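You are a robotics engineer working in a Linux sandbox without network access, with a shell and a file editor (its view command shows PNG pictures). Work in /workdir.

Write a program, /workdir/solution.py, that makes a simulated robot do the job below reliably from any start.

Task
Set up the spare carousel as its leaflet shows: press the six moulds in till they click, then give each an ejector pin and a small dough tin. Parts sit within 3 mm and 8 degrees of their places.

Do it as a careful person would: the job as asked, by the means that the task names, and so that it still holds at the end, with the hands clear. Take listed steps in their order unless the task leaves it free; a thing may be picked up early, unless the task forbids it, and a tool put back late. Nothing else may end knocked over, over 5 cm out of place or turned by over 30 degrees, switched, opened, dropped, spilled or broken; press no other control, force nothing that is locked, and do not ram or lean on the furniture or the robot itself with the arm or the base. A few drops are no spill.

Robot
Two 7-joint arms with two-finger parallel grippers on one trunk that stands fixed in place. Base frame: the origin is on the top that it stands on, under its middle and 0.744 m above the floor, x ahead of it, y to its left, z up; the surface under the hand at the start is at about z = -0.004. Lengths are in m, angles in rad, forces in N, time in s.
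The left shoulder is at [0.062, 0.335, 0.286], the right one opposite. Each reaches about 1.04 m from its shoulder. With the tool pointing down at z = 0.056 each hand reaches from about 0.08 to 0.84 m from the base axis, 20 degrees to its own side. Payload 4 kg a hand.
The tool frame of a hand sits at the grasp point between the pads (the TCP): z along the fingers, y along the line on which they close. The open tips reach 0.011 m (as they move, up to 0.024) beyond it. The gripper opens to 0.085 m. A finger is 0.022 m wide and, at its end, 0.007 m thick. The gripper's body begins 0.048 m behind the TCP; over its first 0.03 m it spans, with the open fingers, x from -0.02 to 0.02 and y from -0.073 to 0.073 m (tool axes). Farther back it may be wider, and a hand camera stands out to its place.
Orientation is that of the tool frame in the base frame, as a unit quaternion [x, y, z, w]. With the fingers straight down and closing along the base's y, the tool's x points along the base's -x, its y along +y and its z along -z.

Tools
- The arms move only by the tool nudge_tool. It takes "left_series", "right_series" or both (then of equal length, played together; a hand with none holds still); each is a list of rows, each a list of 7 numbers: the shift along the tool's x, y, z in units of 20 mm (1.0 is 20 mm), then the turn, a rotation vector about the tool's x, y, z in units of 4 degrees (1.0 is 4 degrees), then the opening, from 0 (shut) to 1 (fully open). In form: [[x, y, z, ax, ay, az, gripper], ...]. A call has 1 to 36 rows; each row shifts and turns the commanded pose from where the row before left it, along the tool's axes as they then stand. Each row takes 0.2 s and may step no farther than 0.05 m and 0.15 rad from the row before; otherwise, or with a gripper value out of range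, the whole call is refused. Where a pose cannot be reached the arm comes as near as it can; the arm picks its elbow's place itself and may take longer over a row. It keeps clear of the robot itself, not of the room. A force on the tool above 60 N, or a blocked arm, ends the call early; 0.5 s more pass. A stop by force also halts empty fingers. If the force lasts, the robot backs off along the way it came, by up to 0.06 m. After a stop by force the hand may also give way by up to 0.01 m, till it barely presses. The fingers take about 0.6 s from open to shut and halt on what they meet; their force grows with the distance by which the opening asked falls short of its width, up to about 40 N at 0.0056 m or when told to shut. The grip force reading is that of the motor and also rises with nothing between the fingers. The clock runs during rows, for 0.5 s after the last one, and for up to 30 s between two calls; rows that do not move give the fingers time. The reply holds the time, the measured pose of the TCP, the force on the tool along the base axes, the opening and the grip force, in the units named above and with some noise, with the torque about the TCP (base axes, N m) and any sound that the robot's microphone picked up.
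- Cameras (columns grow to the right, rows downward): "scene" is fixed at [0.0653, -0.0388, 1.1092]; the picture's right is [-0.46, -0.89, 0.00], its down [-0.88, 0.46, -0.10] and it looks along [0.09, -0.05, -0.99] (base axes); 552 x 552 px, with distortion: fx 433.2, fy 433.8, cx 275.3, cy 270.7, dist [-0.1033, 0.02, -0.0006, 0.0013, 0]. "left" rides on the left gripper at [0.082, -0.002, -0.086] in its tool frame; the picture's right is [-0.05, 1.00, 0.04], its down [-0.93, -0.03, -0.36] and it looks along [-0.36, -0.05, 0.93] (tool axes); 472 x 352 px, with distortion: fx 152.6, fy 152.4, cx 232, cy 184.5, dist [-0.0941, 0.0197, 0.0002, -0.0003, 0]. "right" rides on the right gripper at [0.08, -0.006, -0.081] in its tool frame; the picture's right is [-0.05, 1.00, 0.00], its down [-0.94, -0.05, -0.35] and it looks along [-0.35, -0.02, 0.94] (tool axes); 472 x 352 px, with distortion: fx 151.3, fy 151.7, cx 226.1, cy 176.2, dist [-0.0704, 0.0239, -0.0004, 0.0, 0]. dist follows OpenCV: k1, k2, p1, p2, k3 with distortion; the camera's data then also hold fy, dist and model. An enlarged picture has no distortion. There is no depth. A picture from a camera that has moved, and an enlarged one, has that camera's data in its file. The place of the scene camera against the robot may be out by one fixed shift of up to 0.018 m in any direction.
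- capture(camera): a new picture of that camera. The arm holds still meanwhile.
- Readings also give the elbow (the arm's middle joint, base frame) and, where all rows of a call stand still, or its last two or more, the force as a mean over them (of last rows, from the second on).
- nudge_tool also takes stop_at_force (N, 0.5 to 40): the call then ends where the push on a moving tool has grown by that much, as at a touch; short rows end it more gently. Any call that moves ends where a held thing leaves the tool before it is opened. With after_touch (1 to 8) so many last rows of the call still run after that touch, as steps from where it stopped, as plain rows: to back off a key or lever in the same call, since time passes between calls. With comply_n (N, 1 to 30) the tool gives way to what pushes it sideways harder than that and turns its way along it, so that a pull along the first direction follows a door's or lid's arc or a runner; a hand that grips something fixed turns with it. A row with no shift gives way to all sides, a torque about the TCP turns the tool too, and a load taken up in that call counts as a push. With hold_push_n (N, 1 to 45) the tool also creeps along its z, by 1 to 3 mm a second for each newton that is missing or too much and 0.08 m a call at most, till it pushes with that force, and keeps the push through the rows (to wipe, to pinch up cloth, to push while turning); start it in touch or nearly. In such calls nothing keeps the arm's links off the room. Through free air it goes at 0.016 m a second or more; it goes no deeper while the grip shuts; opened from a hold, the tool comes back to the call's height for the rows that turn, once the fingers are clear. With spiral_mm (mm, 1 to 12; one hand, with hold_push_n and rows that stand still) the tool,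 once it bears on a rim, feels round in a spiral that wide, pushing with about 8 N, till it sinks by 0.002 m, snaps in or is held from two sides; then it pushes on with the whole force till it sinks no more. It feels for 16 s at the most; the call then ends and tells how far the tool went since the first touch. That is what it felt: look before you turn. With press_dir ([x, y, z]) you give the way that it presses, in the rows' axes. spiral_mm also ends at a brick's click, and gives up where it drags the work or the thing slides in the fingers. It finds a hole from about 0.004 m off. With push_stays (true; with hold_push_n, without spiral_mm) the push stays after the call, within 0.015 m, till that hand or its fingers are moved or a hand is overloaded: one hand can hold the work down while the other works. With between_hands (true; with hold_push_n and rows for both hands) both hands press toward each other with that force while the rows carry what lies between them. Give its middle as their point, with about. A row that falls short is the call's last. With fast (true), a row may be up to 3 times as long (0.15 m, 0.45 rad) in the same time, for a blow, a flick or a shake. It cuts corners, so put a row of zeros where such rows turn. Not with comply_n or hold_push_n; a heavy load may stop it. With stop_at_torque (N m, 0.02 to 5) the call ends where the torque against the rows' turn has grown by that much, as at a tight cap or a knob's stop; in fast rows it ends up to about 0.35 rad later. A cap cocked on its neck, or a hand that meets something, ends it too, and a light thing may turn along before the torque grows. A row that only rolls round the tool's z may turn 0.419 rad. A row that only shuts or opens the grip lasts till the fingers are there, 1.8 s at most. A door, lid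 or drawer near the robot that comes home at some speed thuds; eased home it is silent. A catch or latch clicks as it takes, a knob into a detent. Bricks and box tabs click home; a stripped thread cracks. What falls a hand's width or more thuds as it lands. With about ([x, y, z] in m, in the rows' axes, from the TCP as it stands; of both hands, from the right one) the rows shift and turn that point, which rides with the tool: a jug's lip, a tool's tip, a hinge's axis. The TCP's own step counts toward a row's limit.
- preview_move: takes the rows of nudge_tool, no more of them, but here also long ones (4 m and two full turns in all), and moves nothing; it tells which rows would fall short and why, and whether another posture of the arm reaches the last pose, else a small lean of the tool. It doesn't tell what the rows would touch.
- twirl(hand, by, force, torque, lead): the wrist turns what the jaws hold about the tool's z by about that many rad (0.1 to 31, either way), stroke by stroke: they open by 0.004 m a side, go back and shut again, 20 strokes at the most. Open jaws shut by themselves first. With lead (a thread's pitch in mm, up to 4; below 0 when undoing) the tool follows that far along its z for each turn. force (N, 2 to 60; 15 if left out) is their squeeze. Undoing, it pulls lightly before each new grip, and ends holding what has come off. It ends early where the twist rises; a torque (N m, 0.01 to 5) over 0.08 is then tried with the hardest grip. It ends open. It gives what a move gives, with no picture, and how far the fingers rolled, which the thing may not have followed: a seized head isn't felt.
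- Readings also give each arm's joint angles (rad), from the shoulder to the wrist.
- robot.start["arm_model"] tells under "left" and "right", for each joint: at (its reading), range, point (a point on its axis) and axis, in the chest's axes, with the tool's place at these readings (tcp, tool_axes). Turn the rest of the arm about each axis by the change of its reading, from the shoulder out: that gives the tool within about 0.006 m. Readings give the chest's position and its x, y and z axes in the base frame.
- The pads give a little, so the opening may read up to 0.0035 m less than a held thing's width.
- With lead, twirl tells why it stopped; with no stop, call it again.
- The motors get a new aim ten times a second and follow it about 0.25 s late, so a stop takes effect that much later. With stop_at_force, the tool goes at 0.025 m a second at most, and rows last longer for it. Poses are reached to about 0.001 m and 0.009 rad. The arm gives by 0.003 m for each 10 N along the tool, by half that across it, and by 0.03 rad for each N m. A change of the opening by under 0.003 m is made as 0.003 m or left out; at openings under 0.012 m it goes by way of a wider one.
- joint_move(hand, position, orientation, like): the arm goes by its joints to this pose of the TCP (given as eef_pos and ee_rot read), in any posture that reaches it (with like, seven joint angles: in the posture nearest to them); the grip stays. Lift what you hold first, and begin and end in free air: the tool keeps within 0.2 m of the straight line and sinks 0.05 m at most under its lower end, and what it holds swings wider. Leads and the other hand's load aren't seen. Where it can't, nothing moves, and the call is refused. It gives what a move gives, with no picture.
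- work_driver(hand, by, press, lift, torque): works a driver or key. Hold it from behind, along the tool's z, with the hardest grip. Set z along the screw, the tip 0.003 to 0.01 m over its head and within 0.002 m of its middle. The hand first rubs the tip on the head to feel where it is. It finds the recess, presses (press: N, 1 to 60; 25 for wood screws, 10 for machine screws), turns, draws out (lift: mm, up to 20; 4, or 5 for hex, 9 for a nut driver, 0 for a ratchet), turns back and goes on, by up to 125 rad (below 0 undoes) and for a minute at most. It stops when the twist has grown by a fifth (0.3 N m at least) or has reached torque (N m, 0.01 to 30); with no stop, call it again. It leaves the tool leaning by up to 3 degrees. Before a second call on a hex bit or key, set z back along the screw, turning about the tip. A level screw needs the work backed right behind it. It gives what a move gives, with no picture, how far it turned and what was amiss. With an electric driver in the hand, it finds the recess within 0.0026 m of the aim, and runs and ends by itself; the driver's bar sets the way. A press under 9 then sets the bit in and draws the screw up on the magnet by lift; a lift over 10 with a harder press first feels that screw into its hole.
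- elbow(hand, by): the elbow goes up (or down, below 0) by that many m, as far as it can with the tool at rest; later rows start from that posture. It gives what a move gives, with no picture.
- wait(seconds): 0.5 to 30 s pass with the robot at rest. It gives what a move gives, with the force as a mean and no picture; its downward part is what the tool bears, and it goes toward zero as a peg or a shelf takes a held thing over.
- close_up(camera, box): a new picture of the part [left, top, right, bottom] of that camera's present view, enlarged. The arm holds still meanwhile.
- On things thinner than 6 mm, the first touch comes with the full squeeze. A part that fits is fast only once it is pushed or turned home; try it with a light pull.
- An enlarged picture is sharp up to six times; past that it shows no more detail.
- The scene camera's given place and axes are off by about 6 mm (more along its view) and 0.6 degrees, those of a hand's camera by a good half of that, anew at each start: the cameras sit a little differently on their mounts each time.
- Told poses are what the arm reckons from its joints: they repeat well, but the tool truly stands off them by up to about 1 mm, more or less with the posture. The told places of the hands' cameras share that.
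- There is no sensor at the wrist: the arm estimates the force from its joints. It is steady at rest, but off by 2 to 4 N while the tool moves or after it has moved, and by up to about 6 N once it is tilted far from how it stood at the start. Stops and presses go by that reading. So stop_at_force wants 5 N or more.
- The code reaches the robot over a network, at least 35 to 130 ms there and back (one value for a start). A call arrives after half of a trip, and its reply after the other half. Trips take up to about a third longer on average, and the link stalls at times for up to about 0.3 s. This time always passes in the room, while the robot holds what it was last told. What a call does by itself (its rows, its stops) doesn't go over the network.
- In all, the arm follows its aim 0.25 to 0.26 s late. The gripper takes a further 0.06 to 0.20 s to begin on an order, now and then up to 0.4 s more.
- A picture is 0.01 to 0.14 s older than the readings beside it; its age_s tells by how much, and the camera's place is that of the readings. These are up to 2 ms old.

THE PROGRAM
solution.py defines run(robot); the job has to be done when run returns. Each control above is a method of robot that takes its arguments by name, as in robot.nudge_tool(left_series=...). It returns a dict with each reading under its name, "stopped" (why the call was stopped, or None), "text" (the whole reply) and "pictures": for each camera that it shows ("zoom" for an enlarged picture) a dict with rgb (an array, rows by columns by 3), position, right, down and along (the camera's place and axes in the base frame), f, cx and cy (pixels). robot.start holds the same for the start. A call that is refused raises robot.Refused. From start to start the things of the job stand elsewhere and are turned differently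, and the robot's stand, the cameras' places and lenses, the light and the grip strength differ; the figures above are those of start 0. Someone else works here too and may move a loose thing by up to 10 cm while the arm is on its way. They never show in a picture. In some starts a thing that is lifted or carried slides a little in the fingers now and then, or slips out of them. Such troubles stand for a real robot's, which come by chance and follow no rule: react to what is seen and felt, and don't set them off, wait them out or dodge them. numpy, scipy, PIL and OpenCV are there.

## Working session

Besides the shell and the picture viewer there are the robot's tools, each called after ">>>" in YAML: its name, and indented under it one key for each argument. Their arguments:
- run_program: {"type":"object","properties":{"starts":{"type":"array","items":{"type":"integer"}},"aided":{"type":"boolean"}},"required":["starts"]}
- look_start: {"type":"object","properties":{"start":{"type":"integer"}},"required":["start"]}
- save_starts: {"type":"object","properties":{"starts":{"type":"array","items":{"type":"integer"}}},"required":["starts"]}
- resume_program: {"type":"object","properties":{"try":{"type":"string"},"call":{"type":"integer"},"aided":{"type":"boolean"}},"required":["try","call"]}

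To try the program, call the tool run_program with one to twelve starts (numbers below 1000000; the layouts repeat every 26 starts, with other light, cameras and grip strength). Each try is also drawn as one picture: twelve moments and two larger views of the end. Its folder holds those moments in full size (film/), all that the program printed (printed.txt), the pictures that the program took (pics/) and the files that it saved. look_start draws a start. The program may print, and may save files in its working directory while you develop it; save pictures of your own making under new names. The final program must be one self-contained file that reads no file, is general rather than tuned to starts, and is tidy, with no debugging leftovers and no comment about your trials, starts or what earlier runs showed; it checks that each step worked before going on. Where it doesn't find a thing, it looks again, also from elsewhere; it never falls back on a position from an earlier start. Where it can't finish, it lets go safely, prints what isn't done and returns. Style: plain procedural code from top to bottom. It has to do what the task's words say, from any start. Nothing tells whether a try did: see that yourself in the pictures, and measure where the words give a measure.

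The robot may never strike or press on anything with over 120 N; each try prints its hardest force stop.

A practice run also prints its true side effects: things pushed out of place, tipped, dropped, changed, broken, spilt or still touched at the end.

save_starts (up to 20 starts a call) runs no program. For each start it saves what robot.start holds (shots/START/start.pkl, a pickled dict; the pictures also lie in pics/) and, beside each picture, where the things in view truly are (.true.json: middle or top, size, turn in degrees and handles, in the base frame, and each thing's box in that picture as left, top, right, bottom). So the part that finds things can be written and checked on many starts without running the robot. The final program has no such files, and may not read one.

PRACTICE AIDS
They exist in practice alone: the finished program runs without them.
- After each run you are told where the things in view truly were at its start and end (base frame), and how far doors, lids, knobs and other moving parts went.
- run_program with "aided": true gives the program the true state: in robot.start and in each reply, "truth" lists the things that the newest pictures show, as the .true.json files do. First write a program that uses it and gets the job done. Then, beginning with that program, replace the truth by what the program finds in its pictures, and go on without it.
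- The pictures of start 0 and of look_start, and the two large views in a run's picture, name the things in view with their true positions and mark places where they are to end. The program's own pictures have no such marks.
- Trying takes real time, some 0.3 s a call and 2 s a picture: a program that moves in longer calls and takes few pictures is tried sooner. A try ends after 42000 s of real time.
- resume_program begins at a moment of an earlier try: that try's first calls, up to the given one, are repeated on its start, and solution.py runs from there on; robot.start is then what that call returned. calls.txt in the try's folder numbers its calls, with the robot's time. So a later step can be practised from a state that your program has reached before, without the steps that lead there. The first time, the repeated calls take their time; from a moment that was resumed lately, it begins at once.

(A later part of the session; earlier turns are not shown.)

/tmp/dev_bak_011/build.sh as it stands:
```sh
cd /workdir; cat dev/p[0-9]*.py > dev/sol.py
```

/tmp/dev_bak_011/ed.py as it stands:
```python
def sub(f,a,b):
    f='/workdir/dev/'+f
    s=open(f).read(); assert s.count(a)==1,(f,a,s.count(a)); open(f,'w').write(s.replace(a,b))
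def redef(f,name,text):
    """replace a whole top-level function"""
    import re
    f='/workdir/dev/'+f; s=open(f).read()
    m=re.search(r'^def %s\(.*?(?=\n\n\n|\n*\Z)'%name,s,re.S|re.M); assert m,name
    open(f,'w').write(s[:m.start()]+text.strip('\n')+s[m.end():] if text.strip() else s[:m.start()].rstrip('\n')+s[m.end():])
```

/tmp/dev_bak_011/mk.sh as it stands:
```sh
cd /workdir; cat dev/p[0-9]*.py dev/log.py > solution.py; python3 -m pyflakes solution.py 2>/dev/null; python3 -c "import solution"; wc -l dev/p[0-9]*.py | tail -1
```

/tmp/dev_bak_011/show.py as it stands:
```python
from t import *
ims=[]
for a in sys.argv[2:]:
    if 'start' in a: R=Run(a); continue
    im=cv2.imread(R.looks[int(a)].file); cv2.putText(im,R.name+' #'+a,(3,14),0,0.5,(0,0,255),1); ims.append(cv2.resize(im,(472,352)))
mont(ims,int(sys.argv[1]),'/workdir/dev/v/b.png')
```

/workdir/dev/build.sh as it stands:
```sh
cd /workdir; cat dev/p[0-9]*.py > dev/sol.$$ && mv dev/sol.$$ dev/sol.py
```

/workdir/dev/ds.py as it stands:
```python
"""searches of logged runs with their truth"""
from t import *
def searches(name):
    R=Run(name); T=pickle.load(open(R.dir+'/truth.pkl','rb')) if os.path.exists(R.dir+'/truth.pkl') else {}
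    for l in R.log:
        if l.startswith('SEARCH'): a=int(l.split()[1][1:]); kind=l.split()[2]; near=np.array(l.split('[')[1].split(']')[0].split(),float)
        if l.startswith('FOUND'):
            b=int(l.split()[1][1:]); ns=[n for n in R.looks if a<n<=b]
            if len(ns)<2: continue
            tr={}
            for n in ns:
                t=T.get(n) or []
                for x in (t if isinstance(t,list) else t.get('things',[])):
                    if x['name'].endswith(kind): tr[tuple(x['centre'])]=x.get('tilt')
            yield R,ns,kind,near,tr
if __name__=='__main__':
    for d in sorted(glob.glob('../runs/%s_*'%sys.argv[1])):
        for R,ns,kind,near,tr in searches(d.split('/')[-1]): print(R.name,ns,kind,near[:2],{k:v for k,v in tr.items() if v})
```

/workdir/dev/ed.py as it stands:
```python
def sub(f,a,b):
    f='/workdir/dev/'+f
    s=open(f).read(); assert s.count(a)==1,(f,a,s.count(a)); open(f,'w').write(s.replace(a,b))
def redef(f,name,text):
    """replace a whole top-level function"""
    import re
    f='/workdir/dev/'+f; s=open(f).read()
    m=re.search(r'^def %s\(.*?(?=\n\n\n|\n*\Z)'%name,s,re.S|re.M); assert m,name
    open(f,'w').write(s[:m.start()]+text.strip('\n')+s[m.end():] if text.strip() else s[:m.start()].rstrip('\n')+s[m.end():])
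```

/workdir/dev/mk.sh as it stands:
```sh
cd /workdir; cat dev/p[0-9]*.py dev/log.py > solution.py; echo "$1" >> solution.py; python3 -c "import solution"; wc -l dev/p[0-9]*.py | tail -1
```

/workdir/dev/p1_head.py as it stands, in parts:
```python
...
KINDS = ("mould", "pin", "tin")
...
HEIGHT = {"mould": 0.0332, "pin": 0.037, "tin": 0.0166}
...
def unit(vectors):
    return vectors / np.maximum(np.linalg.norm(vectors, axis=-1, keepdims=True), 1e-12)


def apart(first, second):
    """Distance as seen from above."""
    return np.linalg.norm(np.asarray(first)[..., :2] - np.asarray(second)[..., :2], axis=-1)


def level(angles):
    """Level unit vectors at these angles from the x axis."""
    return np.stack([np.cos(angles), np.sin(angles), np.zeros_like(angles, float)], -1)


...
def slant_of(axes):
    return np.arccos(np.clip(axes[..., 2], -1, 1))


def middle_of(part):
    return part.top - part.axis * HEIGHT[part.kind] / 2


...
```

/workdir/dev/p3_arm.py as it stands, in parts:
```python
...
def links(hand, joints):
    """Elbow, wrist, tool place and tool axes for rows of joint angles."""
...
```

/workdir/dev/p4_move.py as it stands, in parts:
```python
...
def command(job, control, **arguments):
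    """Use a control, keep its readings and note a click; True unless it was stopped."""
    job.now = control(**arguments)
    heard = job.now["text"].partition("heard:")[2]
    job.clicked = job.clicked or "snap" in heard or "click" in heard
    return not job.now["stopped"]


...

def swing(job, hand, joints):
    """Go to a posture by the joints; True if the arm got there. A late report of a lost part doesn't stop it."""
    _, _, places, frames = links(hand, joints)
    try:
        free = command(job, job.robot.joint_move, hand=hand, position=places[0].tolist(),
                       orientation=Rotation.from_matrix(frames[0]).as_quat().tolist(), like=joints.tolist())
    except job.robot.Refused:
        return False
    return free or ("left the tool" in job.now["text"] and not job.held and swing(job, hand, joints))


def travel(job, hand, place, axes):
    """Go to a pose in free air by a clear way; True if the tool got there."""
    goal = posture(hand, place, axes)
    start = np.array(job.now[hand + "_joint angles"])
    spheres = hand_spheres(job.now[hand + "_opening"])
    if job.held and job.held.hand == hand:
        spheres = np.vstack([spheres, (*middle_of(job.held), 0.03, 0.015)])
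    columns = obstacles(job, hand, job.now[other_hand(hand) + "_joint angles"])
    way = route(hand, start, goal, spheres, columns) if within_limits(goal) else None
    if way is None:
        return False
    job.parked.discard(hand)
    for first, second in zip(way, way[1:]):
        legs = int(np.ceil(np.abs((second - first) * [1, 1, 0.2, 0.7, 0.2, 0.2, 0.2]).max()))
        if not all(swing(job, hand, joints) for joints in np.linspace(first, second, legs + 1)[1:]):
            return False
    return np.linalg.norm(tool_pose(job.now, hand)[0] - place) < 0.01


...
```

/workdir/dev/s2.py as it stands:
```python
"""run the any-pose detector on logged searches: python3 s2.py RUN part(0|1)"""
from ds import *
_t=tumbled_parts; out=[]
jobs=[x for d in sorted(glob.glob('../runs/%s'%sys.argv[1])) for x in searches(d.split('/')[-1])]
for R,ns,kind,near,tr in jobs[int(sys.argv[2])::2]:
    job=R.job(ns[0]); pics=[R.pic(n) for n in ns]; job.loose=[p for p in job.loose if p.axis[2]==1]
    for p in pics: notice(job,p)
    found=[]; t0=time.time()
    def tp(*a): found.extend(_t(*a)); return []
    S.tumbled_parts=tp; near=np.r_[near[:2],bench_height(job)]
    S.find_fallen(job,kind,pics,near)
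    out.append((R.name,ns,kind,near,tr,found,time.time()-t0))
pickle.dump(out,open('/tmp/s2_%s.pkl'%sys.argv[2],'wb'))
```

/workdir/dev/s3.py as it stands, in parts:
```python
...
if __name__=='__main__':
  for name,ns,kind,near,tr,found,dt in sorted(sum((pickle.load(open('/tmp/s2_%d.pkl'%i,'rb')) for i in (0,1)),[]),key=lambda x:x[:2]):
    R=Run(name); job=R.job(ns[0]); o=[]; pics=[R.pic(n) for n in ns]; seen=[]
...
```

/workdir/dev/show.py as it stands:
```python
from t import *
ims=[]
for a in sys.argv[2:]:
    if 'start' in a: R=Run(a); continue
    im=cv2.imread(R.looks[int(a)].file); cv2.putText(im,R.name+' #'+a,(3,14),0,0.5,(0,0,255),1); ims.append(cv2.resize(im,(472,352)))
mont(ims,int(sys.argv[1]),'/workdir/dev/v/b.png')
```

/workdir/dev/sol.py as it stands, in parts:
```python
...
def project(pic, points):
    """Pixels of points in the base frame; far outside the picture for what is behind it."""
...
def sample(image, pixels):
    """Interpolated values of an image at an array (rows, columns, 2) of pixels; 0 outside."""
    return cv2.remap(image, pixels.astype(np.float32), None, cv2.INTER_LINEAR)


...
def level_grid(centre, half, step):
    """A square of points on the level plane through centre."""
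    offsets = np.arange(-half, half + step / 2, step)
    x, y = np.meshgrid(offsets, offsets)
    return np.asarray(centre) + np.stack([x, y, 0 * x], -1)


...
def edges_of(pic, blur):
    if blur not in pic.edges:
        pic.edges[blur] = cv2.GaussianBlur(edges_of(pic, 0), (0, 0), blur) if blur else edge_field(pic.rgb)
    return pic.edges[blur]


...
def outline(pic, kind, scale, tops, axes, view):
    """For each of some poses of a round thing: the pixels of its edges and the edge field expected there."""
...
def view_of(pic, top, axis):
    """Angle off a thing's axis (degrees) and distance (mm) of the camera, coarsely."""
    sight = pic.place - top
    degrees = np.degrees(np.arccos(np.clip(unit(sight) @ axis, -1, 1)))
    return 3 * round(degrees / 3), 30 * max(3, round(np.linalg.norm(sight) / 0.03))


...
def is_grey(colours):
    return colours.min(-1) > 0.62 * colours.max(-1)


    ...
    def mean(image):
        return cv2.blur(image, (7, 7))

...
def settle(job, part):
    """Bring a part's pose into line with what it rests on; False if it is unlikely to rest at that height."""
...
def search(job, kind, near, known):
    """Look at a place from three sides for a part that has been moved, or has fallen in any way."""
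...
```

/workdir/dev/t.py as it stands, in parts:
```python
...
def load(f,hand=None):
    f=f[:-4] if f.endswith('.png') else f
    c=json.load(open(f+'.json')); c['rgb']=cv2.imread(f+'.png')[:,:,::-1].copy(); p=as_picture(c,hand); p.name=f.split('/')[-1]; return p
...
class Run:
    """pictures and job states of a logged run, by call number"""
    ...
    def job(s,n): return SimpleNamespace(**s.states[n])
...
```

```bash
cd /workdir; cat > dev/ev2.py <<'EOF'
"""short events of logged runs: python3 dev/ev2.py 015 [start]"""
import sys,glob,re
def nums(s): return [float(x) for x in re.findall(r'-?\d+\.?\d*',s)]
for d in sorted(glob.glob('/workdir/runs/%s_start%s'%(sys.argv[1],sys.argv[2] if len(sys.argv)>2 else '*')),key=lambda d:int(d.split('start')[1])):
    print('\n==',d.split('/')[-1],end=''); plan=''; shown=True
    for l in open(d+'/printed.txt').read().split('\n'):
        out=None
        if l.startswith('PLAN'):
            w=l.split()
            if 'NONE' in l: plan='%s %s NONE'%(w[1],w[2]); out=''
            else:
                b=re.findall(r'\[(.*?)\]',l); p=nums(b[1]); a=nums(b[2]) if len(b)>2 else None; t=l.split('seat ')[1].split()
                plan='%s %s %s %d,%d,%d%s s%s t%s l%s c%.0f'%(w[1],w[2],'L' if ' left ' in l else 'R',*[x*1000 for x in p],' z%.2f'%a[2] if a else '',t[0][0],t[2],t[4],float(t[6]))
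            shown=False
        elif l.startswith('   #'):
            m=re.search(r"q3 \S+ (\[.*)",l)
            if m and 'left the tool' in l: out='SLIP'+l.split()[0]
            elif m and not re.fullmatch(r"\[('heard: (snap|thud)'|'stopped in row.{0,7}force'|, )*\]",m[1]): out=l.split()[0]+' '+' '.join(l.split()[2:4])+' '+m[1][:120]
        elif l.startswith(('TAKE FAILED','PUT FAILED')): out=l[0]+'F'
        elif l.startswith('  AGAIN GONE'): out='gone'
        elif l.startswith('DROPPING'): out='drop'
        elif l.startswith('SEARCH'): out='S'+l.split()[1]
        elif l.startswith('  TUMBLED'): n=nums(l); out='(%.2f %d,%d,%d z%.2f)'%(*n[1:5],n[7]) if len(n)>7 else '()'
        elif l.startswith('REST'): n=nums(l); out='rest %d,%d t%d z%.2f'%(n[1]*1000,n[2]*1000,n[4],n[7]) if len(n)>7 else 'REST NONE'
        elif l.strip() and not l.startswith(('  AGAIN','AIM','SEATED','EXPLORED','LOOSE','  .','=====','FOUND')): out=l[:110]
        if out is not None:
            if not shown: print('\n ',plan+':',end=''); shown=True
            print('',out,end='')
print()
EOF
python3 dev/ev2.py 015 | cut -c1-200; cat /tmp/s2a /tmp/s2b; ls -la /tmp/s2_*.pkl; pgrep -f s2.py
```

```text
== 015_start17
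  #268 pin R 129,123,28 s4 t-0 l-0 c0: drop PF S#279 (0.42 108,125,5 z0.25)
  #286 pin R 107,124,3 z0.25 sN t-4 l-80 c1: rest 568,227 t10 z0.33 S#300 (0.43 572,242,5 z0.24)
  #313 pin L 571,241,3 z0.24 s3 t44 l-32 c1:   !! REFUSED left jm [ 0.2478 -0.0519  0.1613] q [1.29 0.78 0.   1.33 0.24 1.54 0.39] it found no way there; n TRAVEL FAILED #326 left [ 0.2778 -0.1131  0.
  #341 pin L 572,242,3 z0.23 s3 t45 l-32 c1:   !! REFUSED left jm [ 0.2477 -0.052   0.1614] q [1.29 0.78 0.   1.33 0.24 1.54 0.39] it found no way there; n TRAVEL FAILED #354 left [ 0.2778 -0.1133  0.
  #369 pin L 574,241,3 z0.24 s3 t44 l-32 c1:   !! REFUSED left jm [ 0.2477 -0.052   0.1612] q [1.29 0.78 0.   1.33 0.24 1.54 0.39] it found no way there; n TRAVEL FAILED #382 left [ 0.2778 -0.1133  0.
  #455 pin L 274,176,28 s2 t-0 l-0 c0: drop PF S#466 (0.28 213,63,2 z-0.27)
  #510 pin NONE:  S#510 (0.28 213,63,2 z-0.27)
  #517 pin NONE:  S#517 (0.19 363,92,23 z0.55)
  #523 pin NONE:  STAGE FAILED pin
  #523 tin L 368,-233,11 s1 t-0 l-0 c0: drop PF S#535 (0.46 345,-123,76 z1.00)
  #542 tin L 344,-122,76 s2 t-0 l-0 c0: drop PF S#554 (0.42 330,-94,48 z0.96)
  #561 tin L 276,-240,11 s3 t-0 l-0 c0: drop PF S#573 (0.67 179,-217,-7 z-1.00)
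  #580 tin L 285,-323,11 s4 t-0 l-0 c0: drop PF S#591
  #598 tin L 291,-319,11 s4 t-0 l-0 c0: drop PF S#609
  #616 tin L 285,-317,11 s4 t-0 l-0 c0: drop PF S#628 (0.74 375,-207,-4 z-1.00)
  #654 tin L 380,-322,11 s2 t12 l12 c0: drop PF S#664
  #677 tin R 374,-207,-3 z-1.00 sN t-40 l140 c2: rest 239,176 t50 z0.07 S#694
  #701 tin R 272,179,11 s5 t-0 l-0 c0: drop PF S#713 (0.41 376,-67,55 z0.84)
  #739 tin R 353,-339,11 s3 t-0 l-0 c0: gone TF S#747
  #754 tin R 352,-339,11 s3 t-0 l-0 c0: gone TF S#758 (0.53 353,-340,12 z0.94)
  #765 tin R 469,-284,11 s5 t-0 l-0 c0: drop PF S#777
  #803 tin R 178,-217,-7 z-1.00 sN t-32 l150 c1: rest 238,168 t60 z0.09   !! REFUSED right jm [0.228  0.1405 0.213 ] q [ 0.7   0.78  0.    1.56 -0.96  1.44  2.39] it found no way the TRAVEL FAILED #81
  #831 tin L 178,-216,-8 z-1.00 sN t-30 l150 c1: rest 571,288 t60 z-0.00   !! REFUSED left jm [0.5716 0.2885 0.37  ] q [ 0.56  0.17  0.    2.   -1.81 -0.91  1.19] it found no way ther TRAVEL FAILED #8
  #858 tin R 177,-217,-8 z-1.00 sN t-39 l140 c4: rest 238,168 t60 z0.15 S#880
  #887 tin R 250,158,11 s3 t-0 l-0 c0: drop PF S#898
  #925 tin R 330,-93,48 z0.96 s4 t-7 l-0 c16: NO ROOM #927 TF
  #928 tin R 326,-94,48 z1.00 sN t-11 l-10 c12: NO ROOM #930 TF
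  #931 tin L 329,-93,48 z1.00 s4 t29 l32 c12: Not done: 1 of the six seats lack their pin. Not done: 1 of the six seats lack their tin. END #958
== 015_start18
  #319 pin L 142,-139,27 s3 t-0 l-0 c0: drop PF S#329 (0.47 116,-134,3 z0.25)
  #337 pin L 116,-134,3 z0.25 sN t6 l-70 c1: rest 551,100 t0 z0.32 S#353 (0.47 547,99,2 z0.25)
  #427 pin L 576,-11,27 s2 t-32 l-32 c0:   !! REFUSED left jm [ 0.4445 -0.0673  0.13  ] q [1.06 0.62 0.   1.79 0.9  0.64 1.36] it found no way there; n TRAVEL FAILED #441 left [ 0.4445 -0.0673  0.13  
  #449 pin R 390,65,2 z0.24 s2 t31 l-45 c2: NOT SEATED #473 pin [ 0.2 -0.2  0. ] 0.23 PF S#473
  #521 tin R 421,-445,11 s1 t-0 l-0 c0: drop PF S#532 (0.45 306,-235,50 z0.98)
  #581 tin L 324,-367,11 s0 t12 l12 c0: drop PF S#593 (0.44 343,-181,52 z0.94)
  #600 tin L 342,-181,54 z0.94 s2 t31 l45 c7: NO ROOM #603 TF
  #604 tin L 341,-178,54 z1.00 s2 t-12 l-12 c4: NO ROOM #606 TF
  #631 tin R 200,-403,11 s2 t-22 l-22 c0: END #654
== 015_start19
  #258 pin R 443,-348,30 s0 t-0 l-0 c0: drop PF S#268 (0.33 473,-376,7 z0.26)
  #275 pin R 473,-375,7 z0.26 sN t-5 l-80 c1: rest 550,-263 t-10 z0.32 S#289 (0.49 547,-264,6 z0.24)
  #296 pin R 546,-264,6 z0.24 s3 t31 l-45 c1: NOT SEATED #317 pin [1.1 3.7 0. ] 0.18 PF S#317
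  #343 pin R 473,-518,30 s1 t-0 l-0 c0: drop PF S#353 (0.46 429,-482,-6 z-1.00)
  #360 pin R 428,-482,-5 z-1.00 sN t-42 l140 c0: rest 502,-242 t50 z-0.04 S#375 (0.48 376,-183,10 z0.88)
  #382 pin R 520,-274,6 z0.23 sN t-4 l-80 c1: rest 552,-269 t-10 z0.33 S#397 (0.46 549,-274,6 z0.23)
  #404 pin R 548,-273,6 z0.23 s3 t45 l-32 c1:   !! REFUSED right jm [ 0.2998 -0.6503  0.1645] q [-0.96  0.77  0.    1.34 -0.04  1.59 -0.07] it found no way  TRAVEL FAILED #417 right [ 0.3179 -0.6744  
  #431 pin R 547,-272,6 z0.24 s3 t44 l-32 c2:   !! REFUSED right jm [ 0.2878 -0.6343  0.1937] q [-0.96  0.69  0.    1.39 -0.04  1.62 -0.07] it found no way  TRAVEL FAILED #444 right [ 0.3183 -0.6752  
  #458 pin R 547,-273,6 z0.24 s3 t44 l-32 c1:   !! REFUSED right jm [ 0.2999 -0.6503  0.1642] q [-0.96  0.77  0.    1.34 -0.04  1.59 -0.07] it found no way  TRAVEL FAILED #471 right [ 0.3179 -0.6744  
  #484 pin R 547,-272,6 z0.22 s3 t45 l-32 c2:   !! REFUSED right jm [ 0.3    -0.6508  0.1639] q [-0.96  0.77  0.    1.34 -0.04  1.59 -0.07] it found no way  TRAVEL FAILED #497 right [ 0.3184 -0.6754  
  #510 pin R 554,-279,6 z0.24 s5 t54 l-22 c2:   !! REFUSED right jm [ 0.3926 -0.6028  0.1665] q [-0.69  0.7   0.    1.38 -0.    1.44 -0.01] it found no way  TRAVEL FAILED #525 right [ 0.4506 -0.6503  
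  #540 pin R 550,-274,6 z0.24 s3 t44 l-32 c1:   !! REFUSED right jm [ 0.2878 -0.6343  0.1938] q [-0.96  0.69  0.    1.39 -0.04  1.62 -0.07] it found no way  TRAVEL FAILED #553 right [ 0.3183 -0.6751  
  #566 pin R 548,-273,6 z0.24 s3 t44 l-32 c1:   !! REFUSED right jm [ 0.2878 -0.6343  0.1942] q [-0.96  0.69  0.    1.39 -0.04  1.62 -0.07] it found no way  TRAVEL FAILED #579 right [ 0.318  -0.6746  
  #592 pin R 550,-277,6 z0.24 s3 t44 l-32 c1:   !! REFUSED right jm [ 0.2878 -0.6343  0.1933] q [-0.96  0.69  0.    1.39 -0.04  1.62 -0.07] it found no way  TRAVEL FAILED #605 right [ 0.3179 -0.6745  
  #618 pin R 549,-273,6 z0.24 s3 t44 l-32 c1:   !! REFUSED right jm [ 0.2878 -0.6343  0.1941] q [-0.96  0.69  0.    1.39 -0.04  1.62 -0.07] it found no way  TRAVEL FAILED #631 right [ 0.318  -0.6747  
  #644 pin R 545,-265,6 z0.24 s3 t37 l-39 c2: PF rest 539,-277 t40 z0.20   !! REFUSED right jm [ 0.5397 -0.2771  0.37  ] q [-0.15  0.03  0.    1.86  2.53 -0.77 -2.12] it found no way  TRAVEL FAILED #6
  #717 pin R 368,-44,30 s2 t-0 l-0 c0: gone TF S#721 (0.54 322,-12,53 z0.93)
  #728 pin R 83,-479,30 s5 t-22 l-22 c0: drop PF S#742 (0.33 236,-471,-13 z0.15)
  #749 pin R 277,-44,30 s5 t-12 l-12 c1: gone TF S#754 (0.58 323,-12,51 z0.99)
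  #761 pin NONE:  S#761 (0.58 322,-12,53 z0.96)
  #767 pin NONE:  S#767 (0.38 400,-730,72 z0.89)
  #793 pin NONE:  S#793 (0.58 322,-11,53 z0.96)
  #802 pin R 278,-49,30 s5 t-0 l-0 c0: gone TF S#806 (0.60 322,-11,53 z0.97)
  #813 pin NONE:  S#813 (0.59 322,-11,52 z0.97)
  #819 pin NONE:  S#819 (0.22 444,-749,-3 z-0.23)
  #826 pin NONE:  STAGE FAILED pin
  #845 tin R 205,-797,14 s2 t-0 l-0 c0: drop PF S#856
  #883 tin R 291,-860,14 s1 t-0 l-0 c0: drop PF S#894
  #901 tin R 206,-889,14 s1 t-0 l-0 c0: drop PF S#913
  #920 tin R 255,-859,14 s1 t-0 l-0 c0: drop PF S#932
  #939 tin R 237,-811,14 s3 t-0 l-0 c0: drop PF S#951 (0.44 347,-628,50 z0.95)
  #978 tin R 324,-794,14 s3 t-0 l-0 c0: drop PF S#990
  #1016 tin R 318,-670,70 s3 t-0 l-0 c0: Not done: 1 of the six seats lack their pin. Not done: 1 of the six seats lack their tin. END #1019
== 015_start21
  #334 pin R 268,73,35 s2 t-0 l-0 c0: gone TF S#338 (0.63 373,-24,2 z0.90)
  #345 pin R 159,-196,35 s2 t-22 l-22 c0: NOT SEATED #365 pin [-3.3   0.55  0.  ] 0.27 PF S#365
  #375 tin R 313,-768,17 s1 t-0 l-0 c0: drop PF S#387 (0.51 365,-620,5 z-0.96)
  #394 tin R 364,-620,3 z-0.96 sN t-24 l140 c1: rest 500,-116 t50 z0.09 S#412
  #440 tin R 395,-774,17 s1 t-0 l-0 c0: drop PF S#451 (0.53 452,-511,52 z-0.97)
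  #458 tin R 452,-511,49 z-0.97 sN t-17 l150 c3: rest 554,-61 t60 z0.09 S#474
  #482 tin R 387,-673,17 s0 t-0 l-0 c0: drop PF S#494
  #579 tin R 308,-694,17 s2 t-0 l-0 c0: END #600
-rw-r--r-- 1 agent agent 95184 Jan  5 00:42 /tmp/s2_0.pkl
-rw-r--r-- 1 agent agent 95158 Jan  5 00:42 /tmp/s2_1.pkl
```

```bash
cd /workdir; for s in 17 18 19; do grep -B1 REFUSED runs/015_start$s/printed.txt | grep -v '^--' | sed 's/ F\[.*op/ op/' | cut -c1-330 | awk 'NR<=2 || /0.37|0.213/' | head -8; done; cd dev; python3 - <<'EOF'
from t import *
for r,a,b in (('015_start17',466,475),('015_start17',517,524),('015_start19',742,750),('015_start19',819,827)):
    R=Run(r); print(r,[n for n in R.looks if a<n<b])
EOF
```

```text
   #325 611 l jm [0.5635 0.2417 0.37  ] q [ 0.49  0.11  0.    1.82 -2.35 -0.81  1.85] -> [0.5636 0.2419 0.3702] op 22.6/25 q3 -0.05 
  !! REFUSED left jm [ 0.2478 -0.0519  0.1613] q [1.29 0.78 0.   1.33 0.24 1.54 0.39] it found no way there; nothing moved
   #327 614 l jm [0.4346 0.2651 0.3701] q [ 0.68 -0.18 -0.    2.1  -2.32 -0.94  1.7 ] -> [0.4344 0.2651 0.3695] op 22.6/26 q3 -0.02 
   #353 705 l jm [0.5636 0.2404 0.37  ] q [ 0.51  0.12  0.    1.82 -2.31 -0.82  1.79] -> [0.5632 0.2406 0.3698] op 22.6/26 q3 -0.07 
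   #355 708 l jm [0.4344 0.2641 0.37  ] q [ 0.7  -0.17 -0.    2.11 -2.29 -0.96  1.64] -> [0.4341 0.2636 0.37  ] op 22.6/26 q3 -0.01 
  !! REFUSED right jm [0.228  0.1405 0.213 ] q [ 0.7   0.78  0.    1.56 -0.96  1.44  2.39] it found no way there; nothing moved
  !! REFUSED left jm [0.5716 0.2885 0.37  ] q [ 0.56  0.17  0.    2.   -1.81 -0.91  1.19] it found no way there; nothing moved
   #440 788 l jm [0.5373 0.0246 0.2298] q [ 0.29  0.56  0.    1.51 -0.64  1.   -1.52] -> [0.5372 0.0253 0.2308] op 22.1/35 q3 0.00 
  !! REFUSED left jm [ 0.4445 -0.0673  0.13  ] q [1.06 0.62 0.   1.79 0.9  0.64 1.36] it found no way there; nothing moved
   #416 862 r jm [ 0.5426 -0.2803  0.37  ] q [-0.22  0.04  0.    1.91  2.34 -0.77 -1.94] -> [ 0.543  -0.2804  0.3698] op 22.3/40 q3 0.07 
  !! REFUSED right jm [ 0.2998 -0.6503  0.1645] q [-0.96  0.77  0.    1.34 -0.04  1.59 -0.07] it found no way there; nothing moved
   #443 957 r jm [ 0.5426 -0.28    0.37  ] q [-0.24  0.05  0.    1.89  2.33 -0.81 -1.98] -> [ 0.5423 -0.2806  0.3702] op 22.3/39 q3 0.05 
   #470 1052 r jm [ 0.5412 -0.2793  0.37  ] q [-0.22  0.04  0.    1.9   2.35 -0.78 -1.86] -> [ 0.5413 -0.2799  0.3699] op 22.3/40 q3 0.09 
   #496 1149 r jm [ 0.5409 -0.2792  0.37  ] q [-0.24  0.04  0.    1.92  2.3  -0.79 -1.95] -> [ 0.5405 -0.2793  0.3705] op 22.3/40 q3 0.07 
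   #524 1244 r jm [ 0.5469 -0.2891  0.37  ] q [-0.39  0.11  0.    1.97  1.99 -0.92 -1.21] -> [ 0.5467 -0.2892  0.3702] op 22.3/40 q3 0.02 
   #552 1340 r jm [ 0.5431 -0.2819  0.37  ] q [-0.25  0.06  0.    1.88  2.34 -0.84 -1.82] -> [ 0.543  -0.2821  0.3701] op 22.3/40 q3 0.08 
   #578 1432 r jm [ 0.5428 -0.2805  0.37  ] q [-0.23  0.05  0.    1.9   2.34 -0.8  -1.92] -> [ 0.5432 -0.2807  0.3703] op 22.3/40 q3 0.07 
015_start17 [469, 471, 473]
015_start17 [519, 521, 523]
015_start19 [745, 747, 749]
015_start19 [822, 824, 826]
```

```bash
cd /workdir/dev; python3 show.py 4 015_start17 469 471 473 521 015_start19 745 747 749 824; grep -A1 "DROPPING #46[0-9]" ../runs/015_start17/printed.txt | cut -c1-150;  grep -A1 "DROPPING #74[0-9]" ../runs/015_start19/printed.txt | cut -c1-150; grep EXPLORED ../runs/015_start1[79]/printed.txt | cut -c1-100
```

```text
DROPPING #465 u 0.98
   #466 986 l nudge n5 d[71.  55.3  0.2] g30.6  -> [0.2515 0.0081 0.1334] F[-1.2, 1.7, -0.2] op 31.1/0 q3 -0.06 
DROPPING #741 u 0.47
   #742 1939 r nudge n5 d[ 47.  -74.4 -18.8] g30.3  -> [ 0.2565 -0.5613  0.1364] F[-3.3, -1.2, -2.1] op 30.8/0 q3 -0.03 
../runs/015_start17/printed.txt:EXPLORED True [ 0.3449 -0.0638  0.0357] scale 0.9875 {'right': array
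../runs/015_start19/printed.txt:EXPLORED True [ 0.3825 -0.6235  0.0384] scale 0.9879 {'right': array
```

View /workdir/dev/v/b.png

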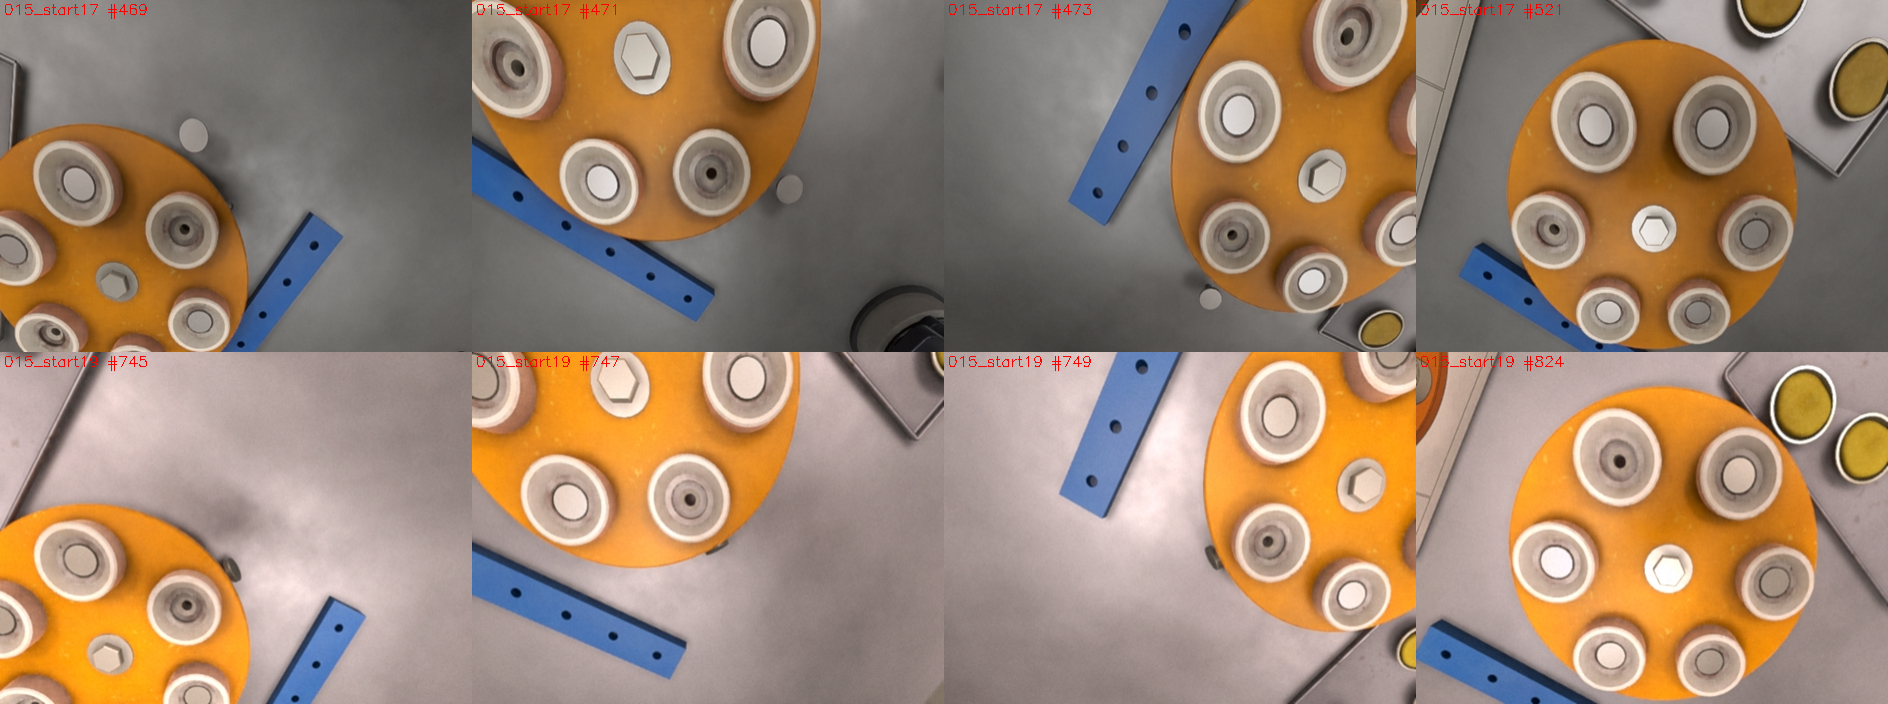

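```bash
cd /workdir/dev; cat > e.py <<'EOF'
from ed import *
redef('p4_move.py','swing','''
def swing(job, hand, joints):
    """Go to a posture by the joints, in halves if it is too far at once; True if the arm got there."""
    _, _, places, frames = links(hand, joints)
    try:
        free = command(job, job.robot.joint_move, hand=hand, position=places[0].tolist(),
                       orientation=Rotation.from_matrix(frames[0]).as_quat().tolist(), like=joints.tolist())
    except job.robot.Refused:
        half = (joints - job.now[hand + "_joint angles"]) / 2
        return abs(half).max() > 0.25 and swing(job, hand, joints - half) and swing(job, hand, joints)
    late_report = "left the tool" in job.now["text"] and not job.held
    return free or (late_report and swing(job, hand, joints))
''')
sub('p4_move.py','[1, 1, 0.2, 0.7, 0.2, 0.2, 0.2]','[1, 1, 0.2, 0.7, 0.7, 0.6, 0.2]')
EOF
python3 e.py; cat > s5.py <<'EOF'
from ds import *
def feats(pics,job,p,reach):
    S_=[];B=[]
    for pic in pics:
        tops=level_grid(p.top,reach,0.0004).reshape(-1,3)
        px,ex=outline(pic,p.kind,job.scale,tops,p.axis,view_of(pic,p.top,p.axis)); V=(sample(edges_of(pic,0),px)*ex).sum(-1); b=V.mean(1).argmax(); v,e=V[b],ex[b]
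        D=level(np.arange(12)*np.pi/6)[:,:2]; w=np.linalg.norm(e,axis=1); m=(unit(e)@D.T<0.5); B.append(((v@m)/(w@m+1e-9)).min()); S_.append(v.mean())
    return np.mean(S_),np.mean(B)
rows=[]
for name,ns,kind,near,tr,found,dt in sorted(sum((pickle.load(open('/tmp/s2_%d.pkl'%i,'rb')) for i in (0,1)),[]),key=lambda x:x[:2]):
    R=Run(name); job=R.job(ns[0]); pics=[R.pic(n) for n in ns]; seen=[]; got=False
    for p in found:
        ok=any(np.linalg.norm(middle_of(p)-c)<0.012 and abs(np.degrees(slant_of(p.axis))-t)<12 for c,t in tr.items())
        nearby=any(np.linalg.norm(middle_of(p)-c)<0.03 for c,t in tr.items())
        if any(apart(p.top,q.top)<.01 and p.axis@q.axis>.9 for q in seen): continue
        seen.append(p); import copy
        core = p.top - np.linspace(0.2, 0.8, 7)[:, None] * p.axis * HEIGHT[kind] * job.scale
        grey = np.mean([is_grey(sample(pic.rgb, project(pic, core[None]))) for pic in pics])
        st=settle(job,copy.copy(p)) and not (kind=='pin' and p.axis[2]>.8) and (kind=='tin' or grey>.35)
        if ok and not got or st and not nearby: rows.append((kind,ok,name[4:],ns[0],st,p.share,*feats(pics,job,p,0),*feats(pics,job,p,0.002),*(p.top*1000),p.axis[2]*100))
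        got|=ok
    if not got and any(t>20 and apart(c,near)<.2 for c,t in tr.items()): print('MISSED',name,ns,{c:t for c,t in tr.items() if t>20},near)
for kind in KINDS:
    for ok in (1,0):
        r=sorted([r for r in rows if r[:2]==(kind,ok)],key=lambda r:r[9]*(1 if ok else -1)); print(kind,ok,len(r))
        for x in r[:7 if kind=='pin' else 3]: print('   ',*x[2:5],'top %.2f | joint %.2f/%.2f | own %.2f/%.2f  (%d,%d,%d z%d)'%x[5:])
EOF
python3 s5.py
```

```text
MISSED 014_start12 [635, 637, 639] {(0.129, -0.364, 0.005): 180} [ 0.2974 -0.2771 -0.0031]
mould 1 1
    start3 113 True top 0.48 | joint 0.49/0.41 | own 0.49/0.42  (295,-318,27 z0)
mould 0 14
    start1 160 True top 0.19 | joint 0.19/0.05 | own 0.20/0.05  (19,37,9 z-70)
    start12 303 True top 0.14 | joint 0.16/0.02 | own 0.16/0.03  (351,-143,32 z51)
    start12 207 True top 0.23 | joint 0.23/0.01 | own 0.24/0.01  (268,-144,35 z31)
pin 1 21
    start10 414 True top 0.33 | joint 0.31/0.24 | own 0.33/0.23  (177,87,7 z26)
    start1 391 True top 0.30 | joint 0.30/0.23 | own 0.32/0.24  (483,346,9 z23)
    start10 421 True top 0.34 | joint 0.34/0.26 | own 0.36/0.26  (292,-179,55 z25)
    start10 427 True top 0.31 | joint 0.31/0.26 | own 0.33/0.26  (291,-177,56 z28)
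    start10 415 True top 0.34 | joint 0.33/0.26 | own 0.39/0.28  (292,-179,56 z25)
    start20 337 True top 0.41 | joint 0.40/0.32 | own 0.40/0.30  (623,154,8 z27)
    start12 350 True top 0.45 | joint 0.44/0.35 | own 0.45/0.34  (297,-117,26 z24)
pin 0 82
    start20 292 True top 0.27 | joint 0.25/0.17 | own 0.28/0.21  (442,431,24 z73)
    start1 391 True top 0.23 | joint 0.20/0.15 | own 0.23/0.19  (391,406,-7 z-99)
    start1 442 True top 0.30 | joint 0.27/0.14 | own 0.30/0.18  (531,4,11 z-17)
    start1 413 True top 0.28 | joint 0.27/0.17 | own 0.30/0.18  (519,131,9 z-3)
    start3 423 True top 0.32 | joint 0.24/0.16 | own 0.29/0.17  (210,-858,5 z-45)
    start3 333 True top 0.29 | joint 0.27/0.17 | own 0.27/0.17  (574,-598,15 z-18)
    start1 391 True top 0.17 | joint 0.17/0.15 | own 0.17/0.16  (394,375,19 z-9)
tin 1 6
    start3 556 True top 0.24 | joint 0.34/0.30 | own 0.35/0.30  (379,-697,61 z98)
    start12 623 True top 0.53 | joint 0.51/0.47 | own 0.52/0.48  (129,-365,-3 z-99)
    start12 629 True top 0.54 | joint 0.53/0.50 | own 0.56/0.52  (132,-364,0 z-99)
tin 0 52
    start1 703 True top 0.24 | joint 0.23/0.19 | own 0.24/0.19  (592,-213,31 z93)
    start10 517 True top 0.31 | joint 0.30/0.11 | own 0.31/0.11  (20,35,15 z23)
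    start12 635 True top 0.16 | joint 0.13/0.09 | own 0.16/0.11  (303,-210,31 z84)
```

```bash
cd /workdir/dev; sh mk.sh 'SHORT=True'
```

```text
 1478 total
```

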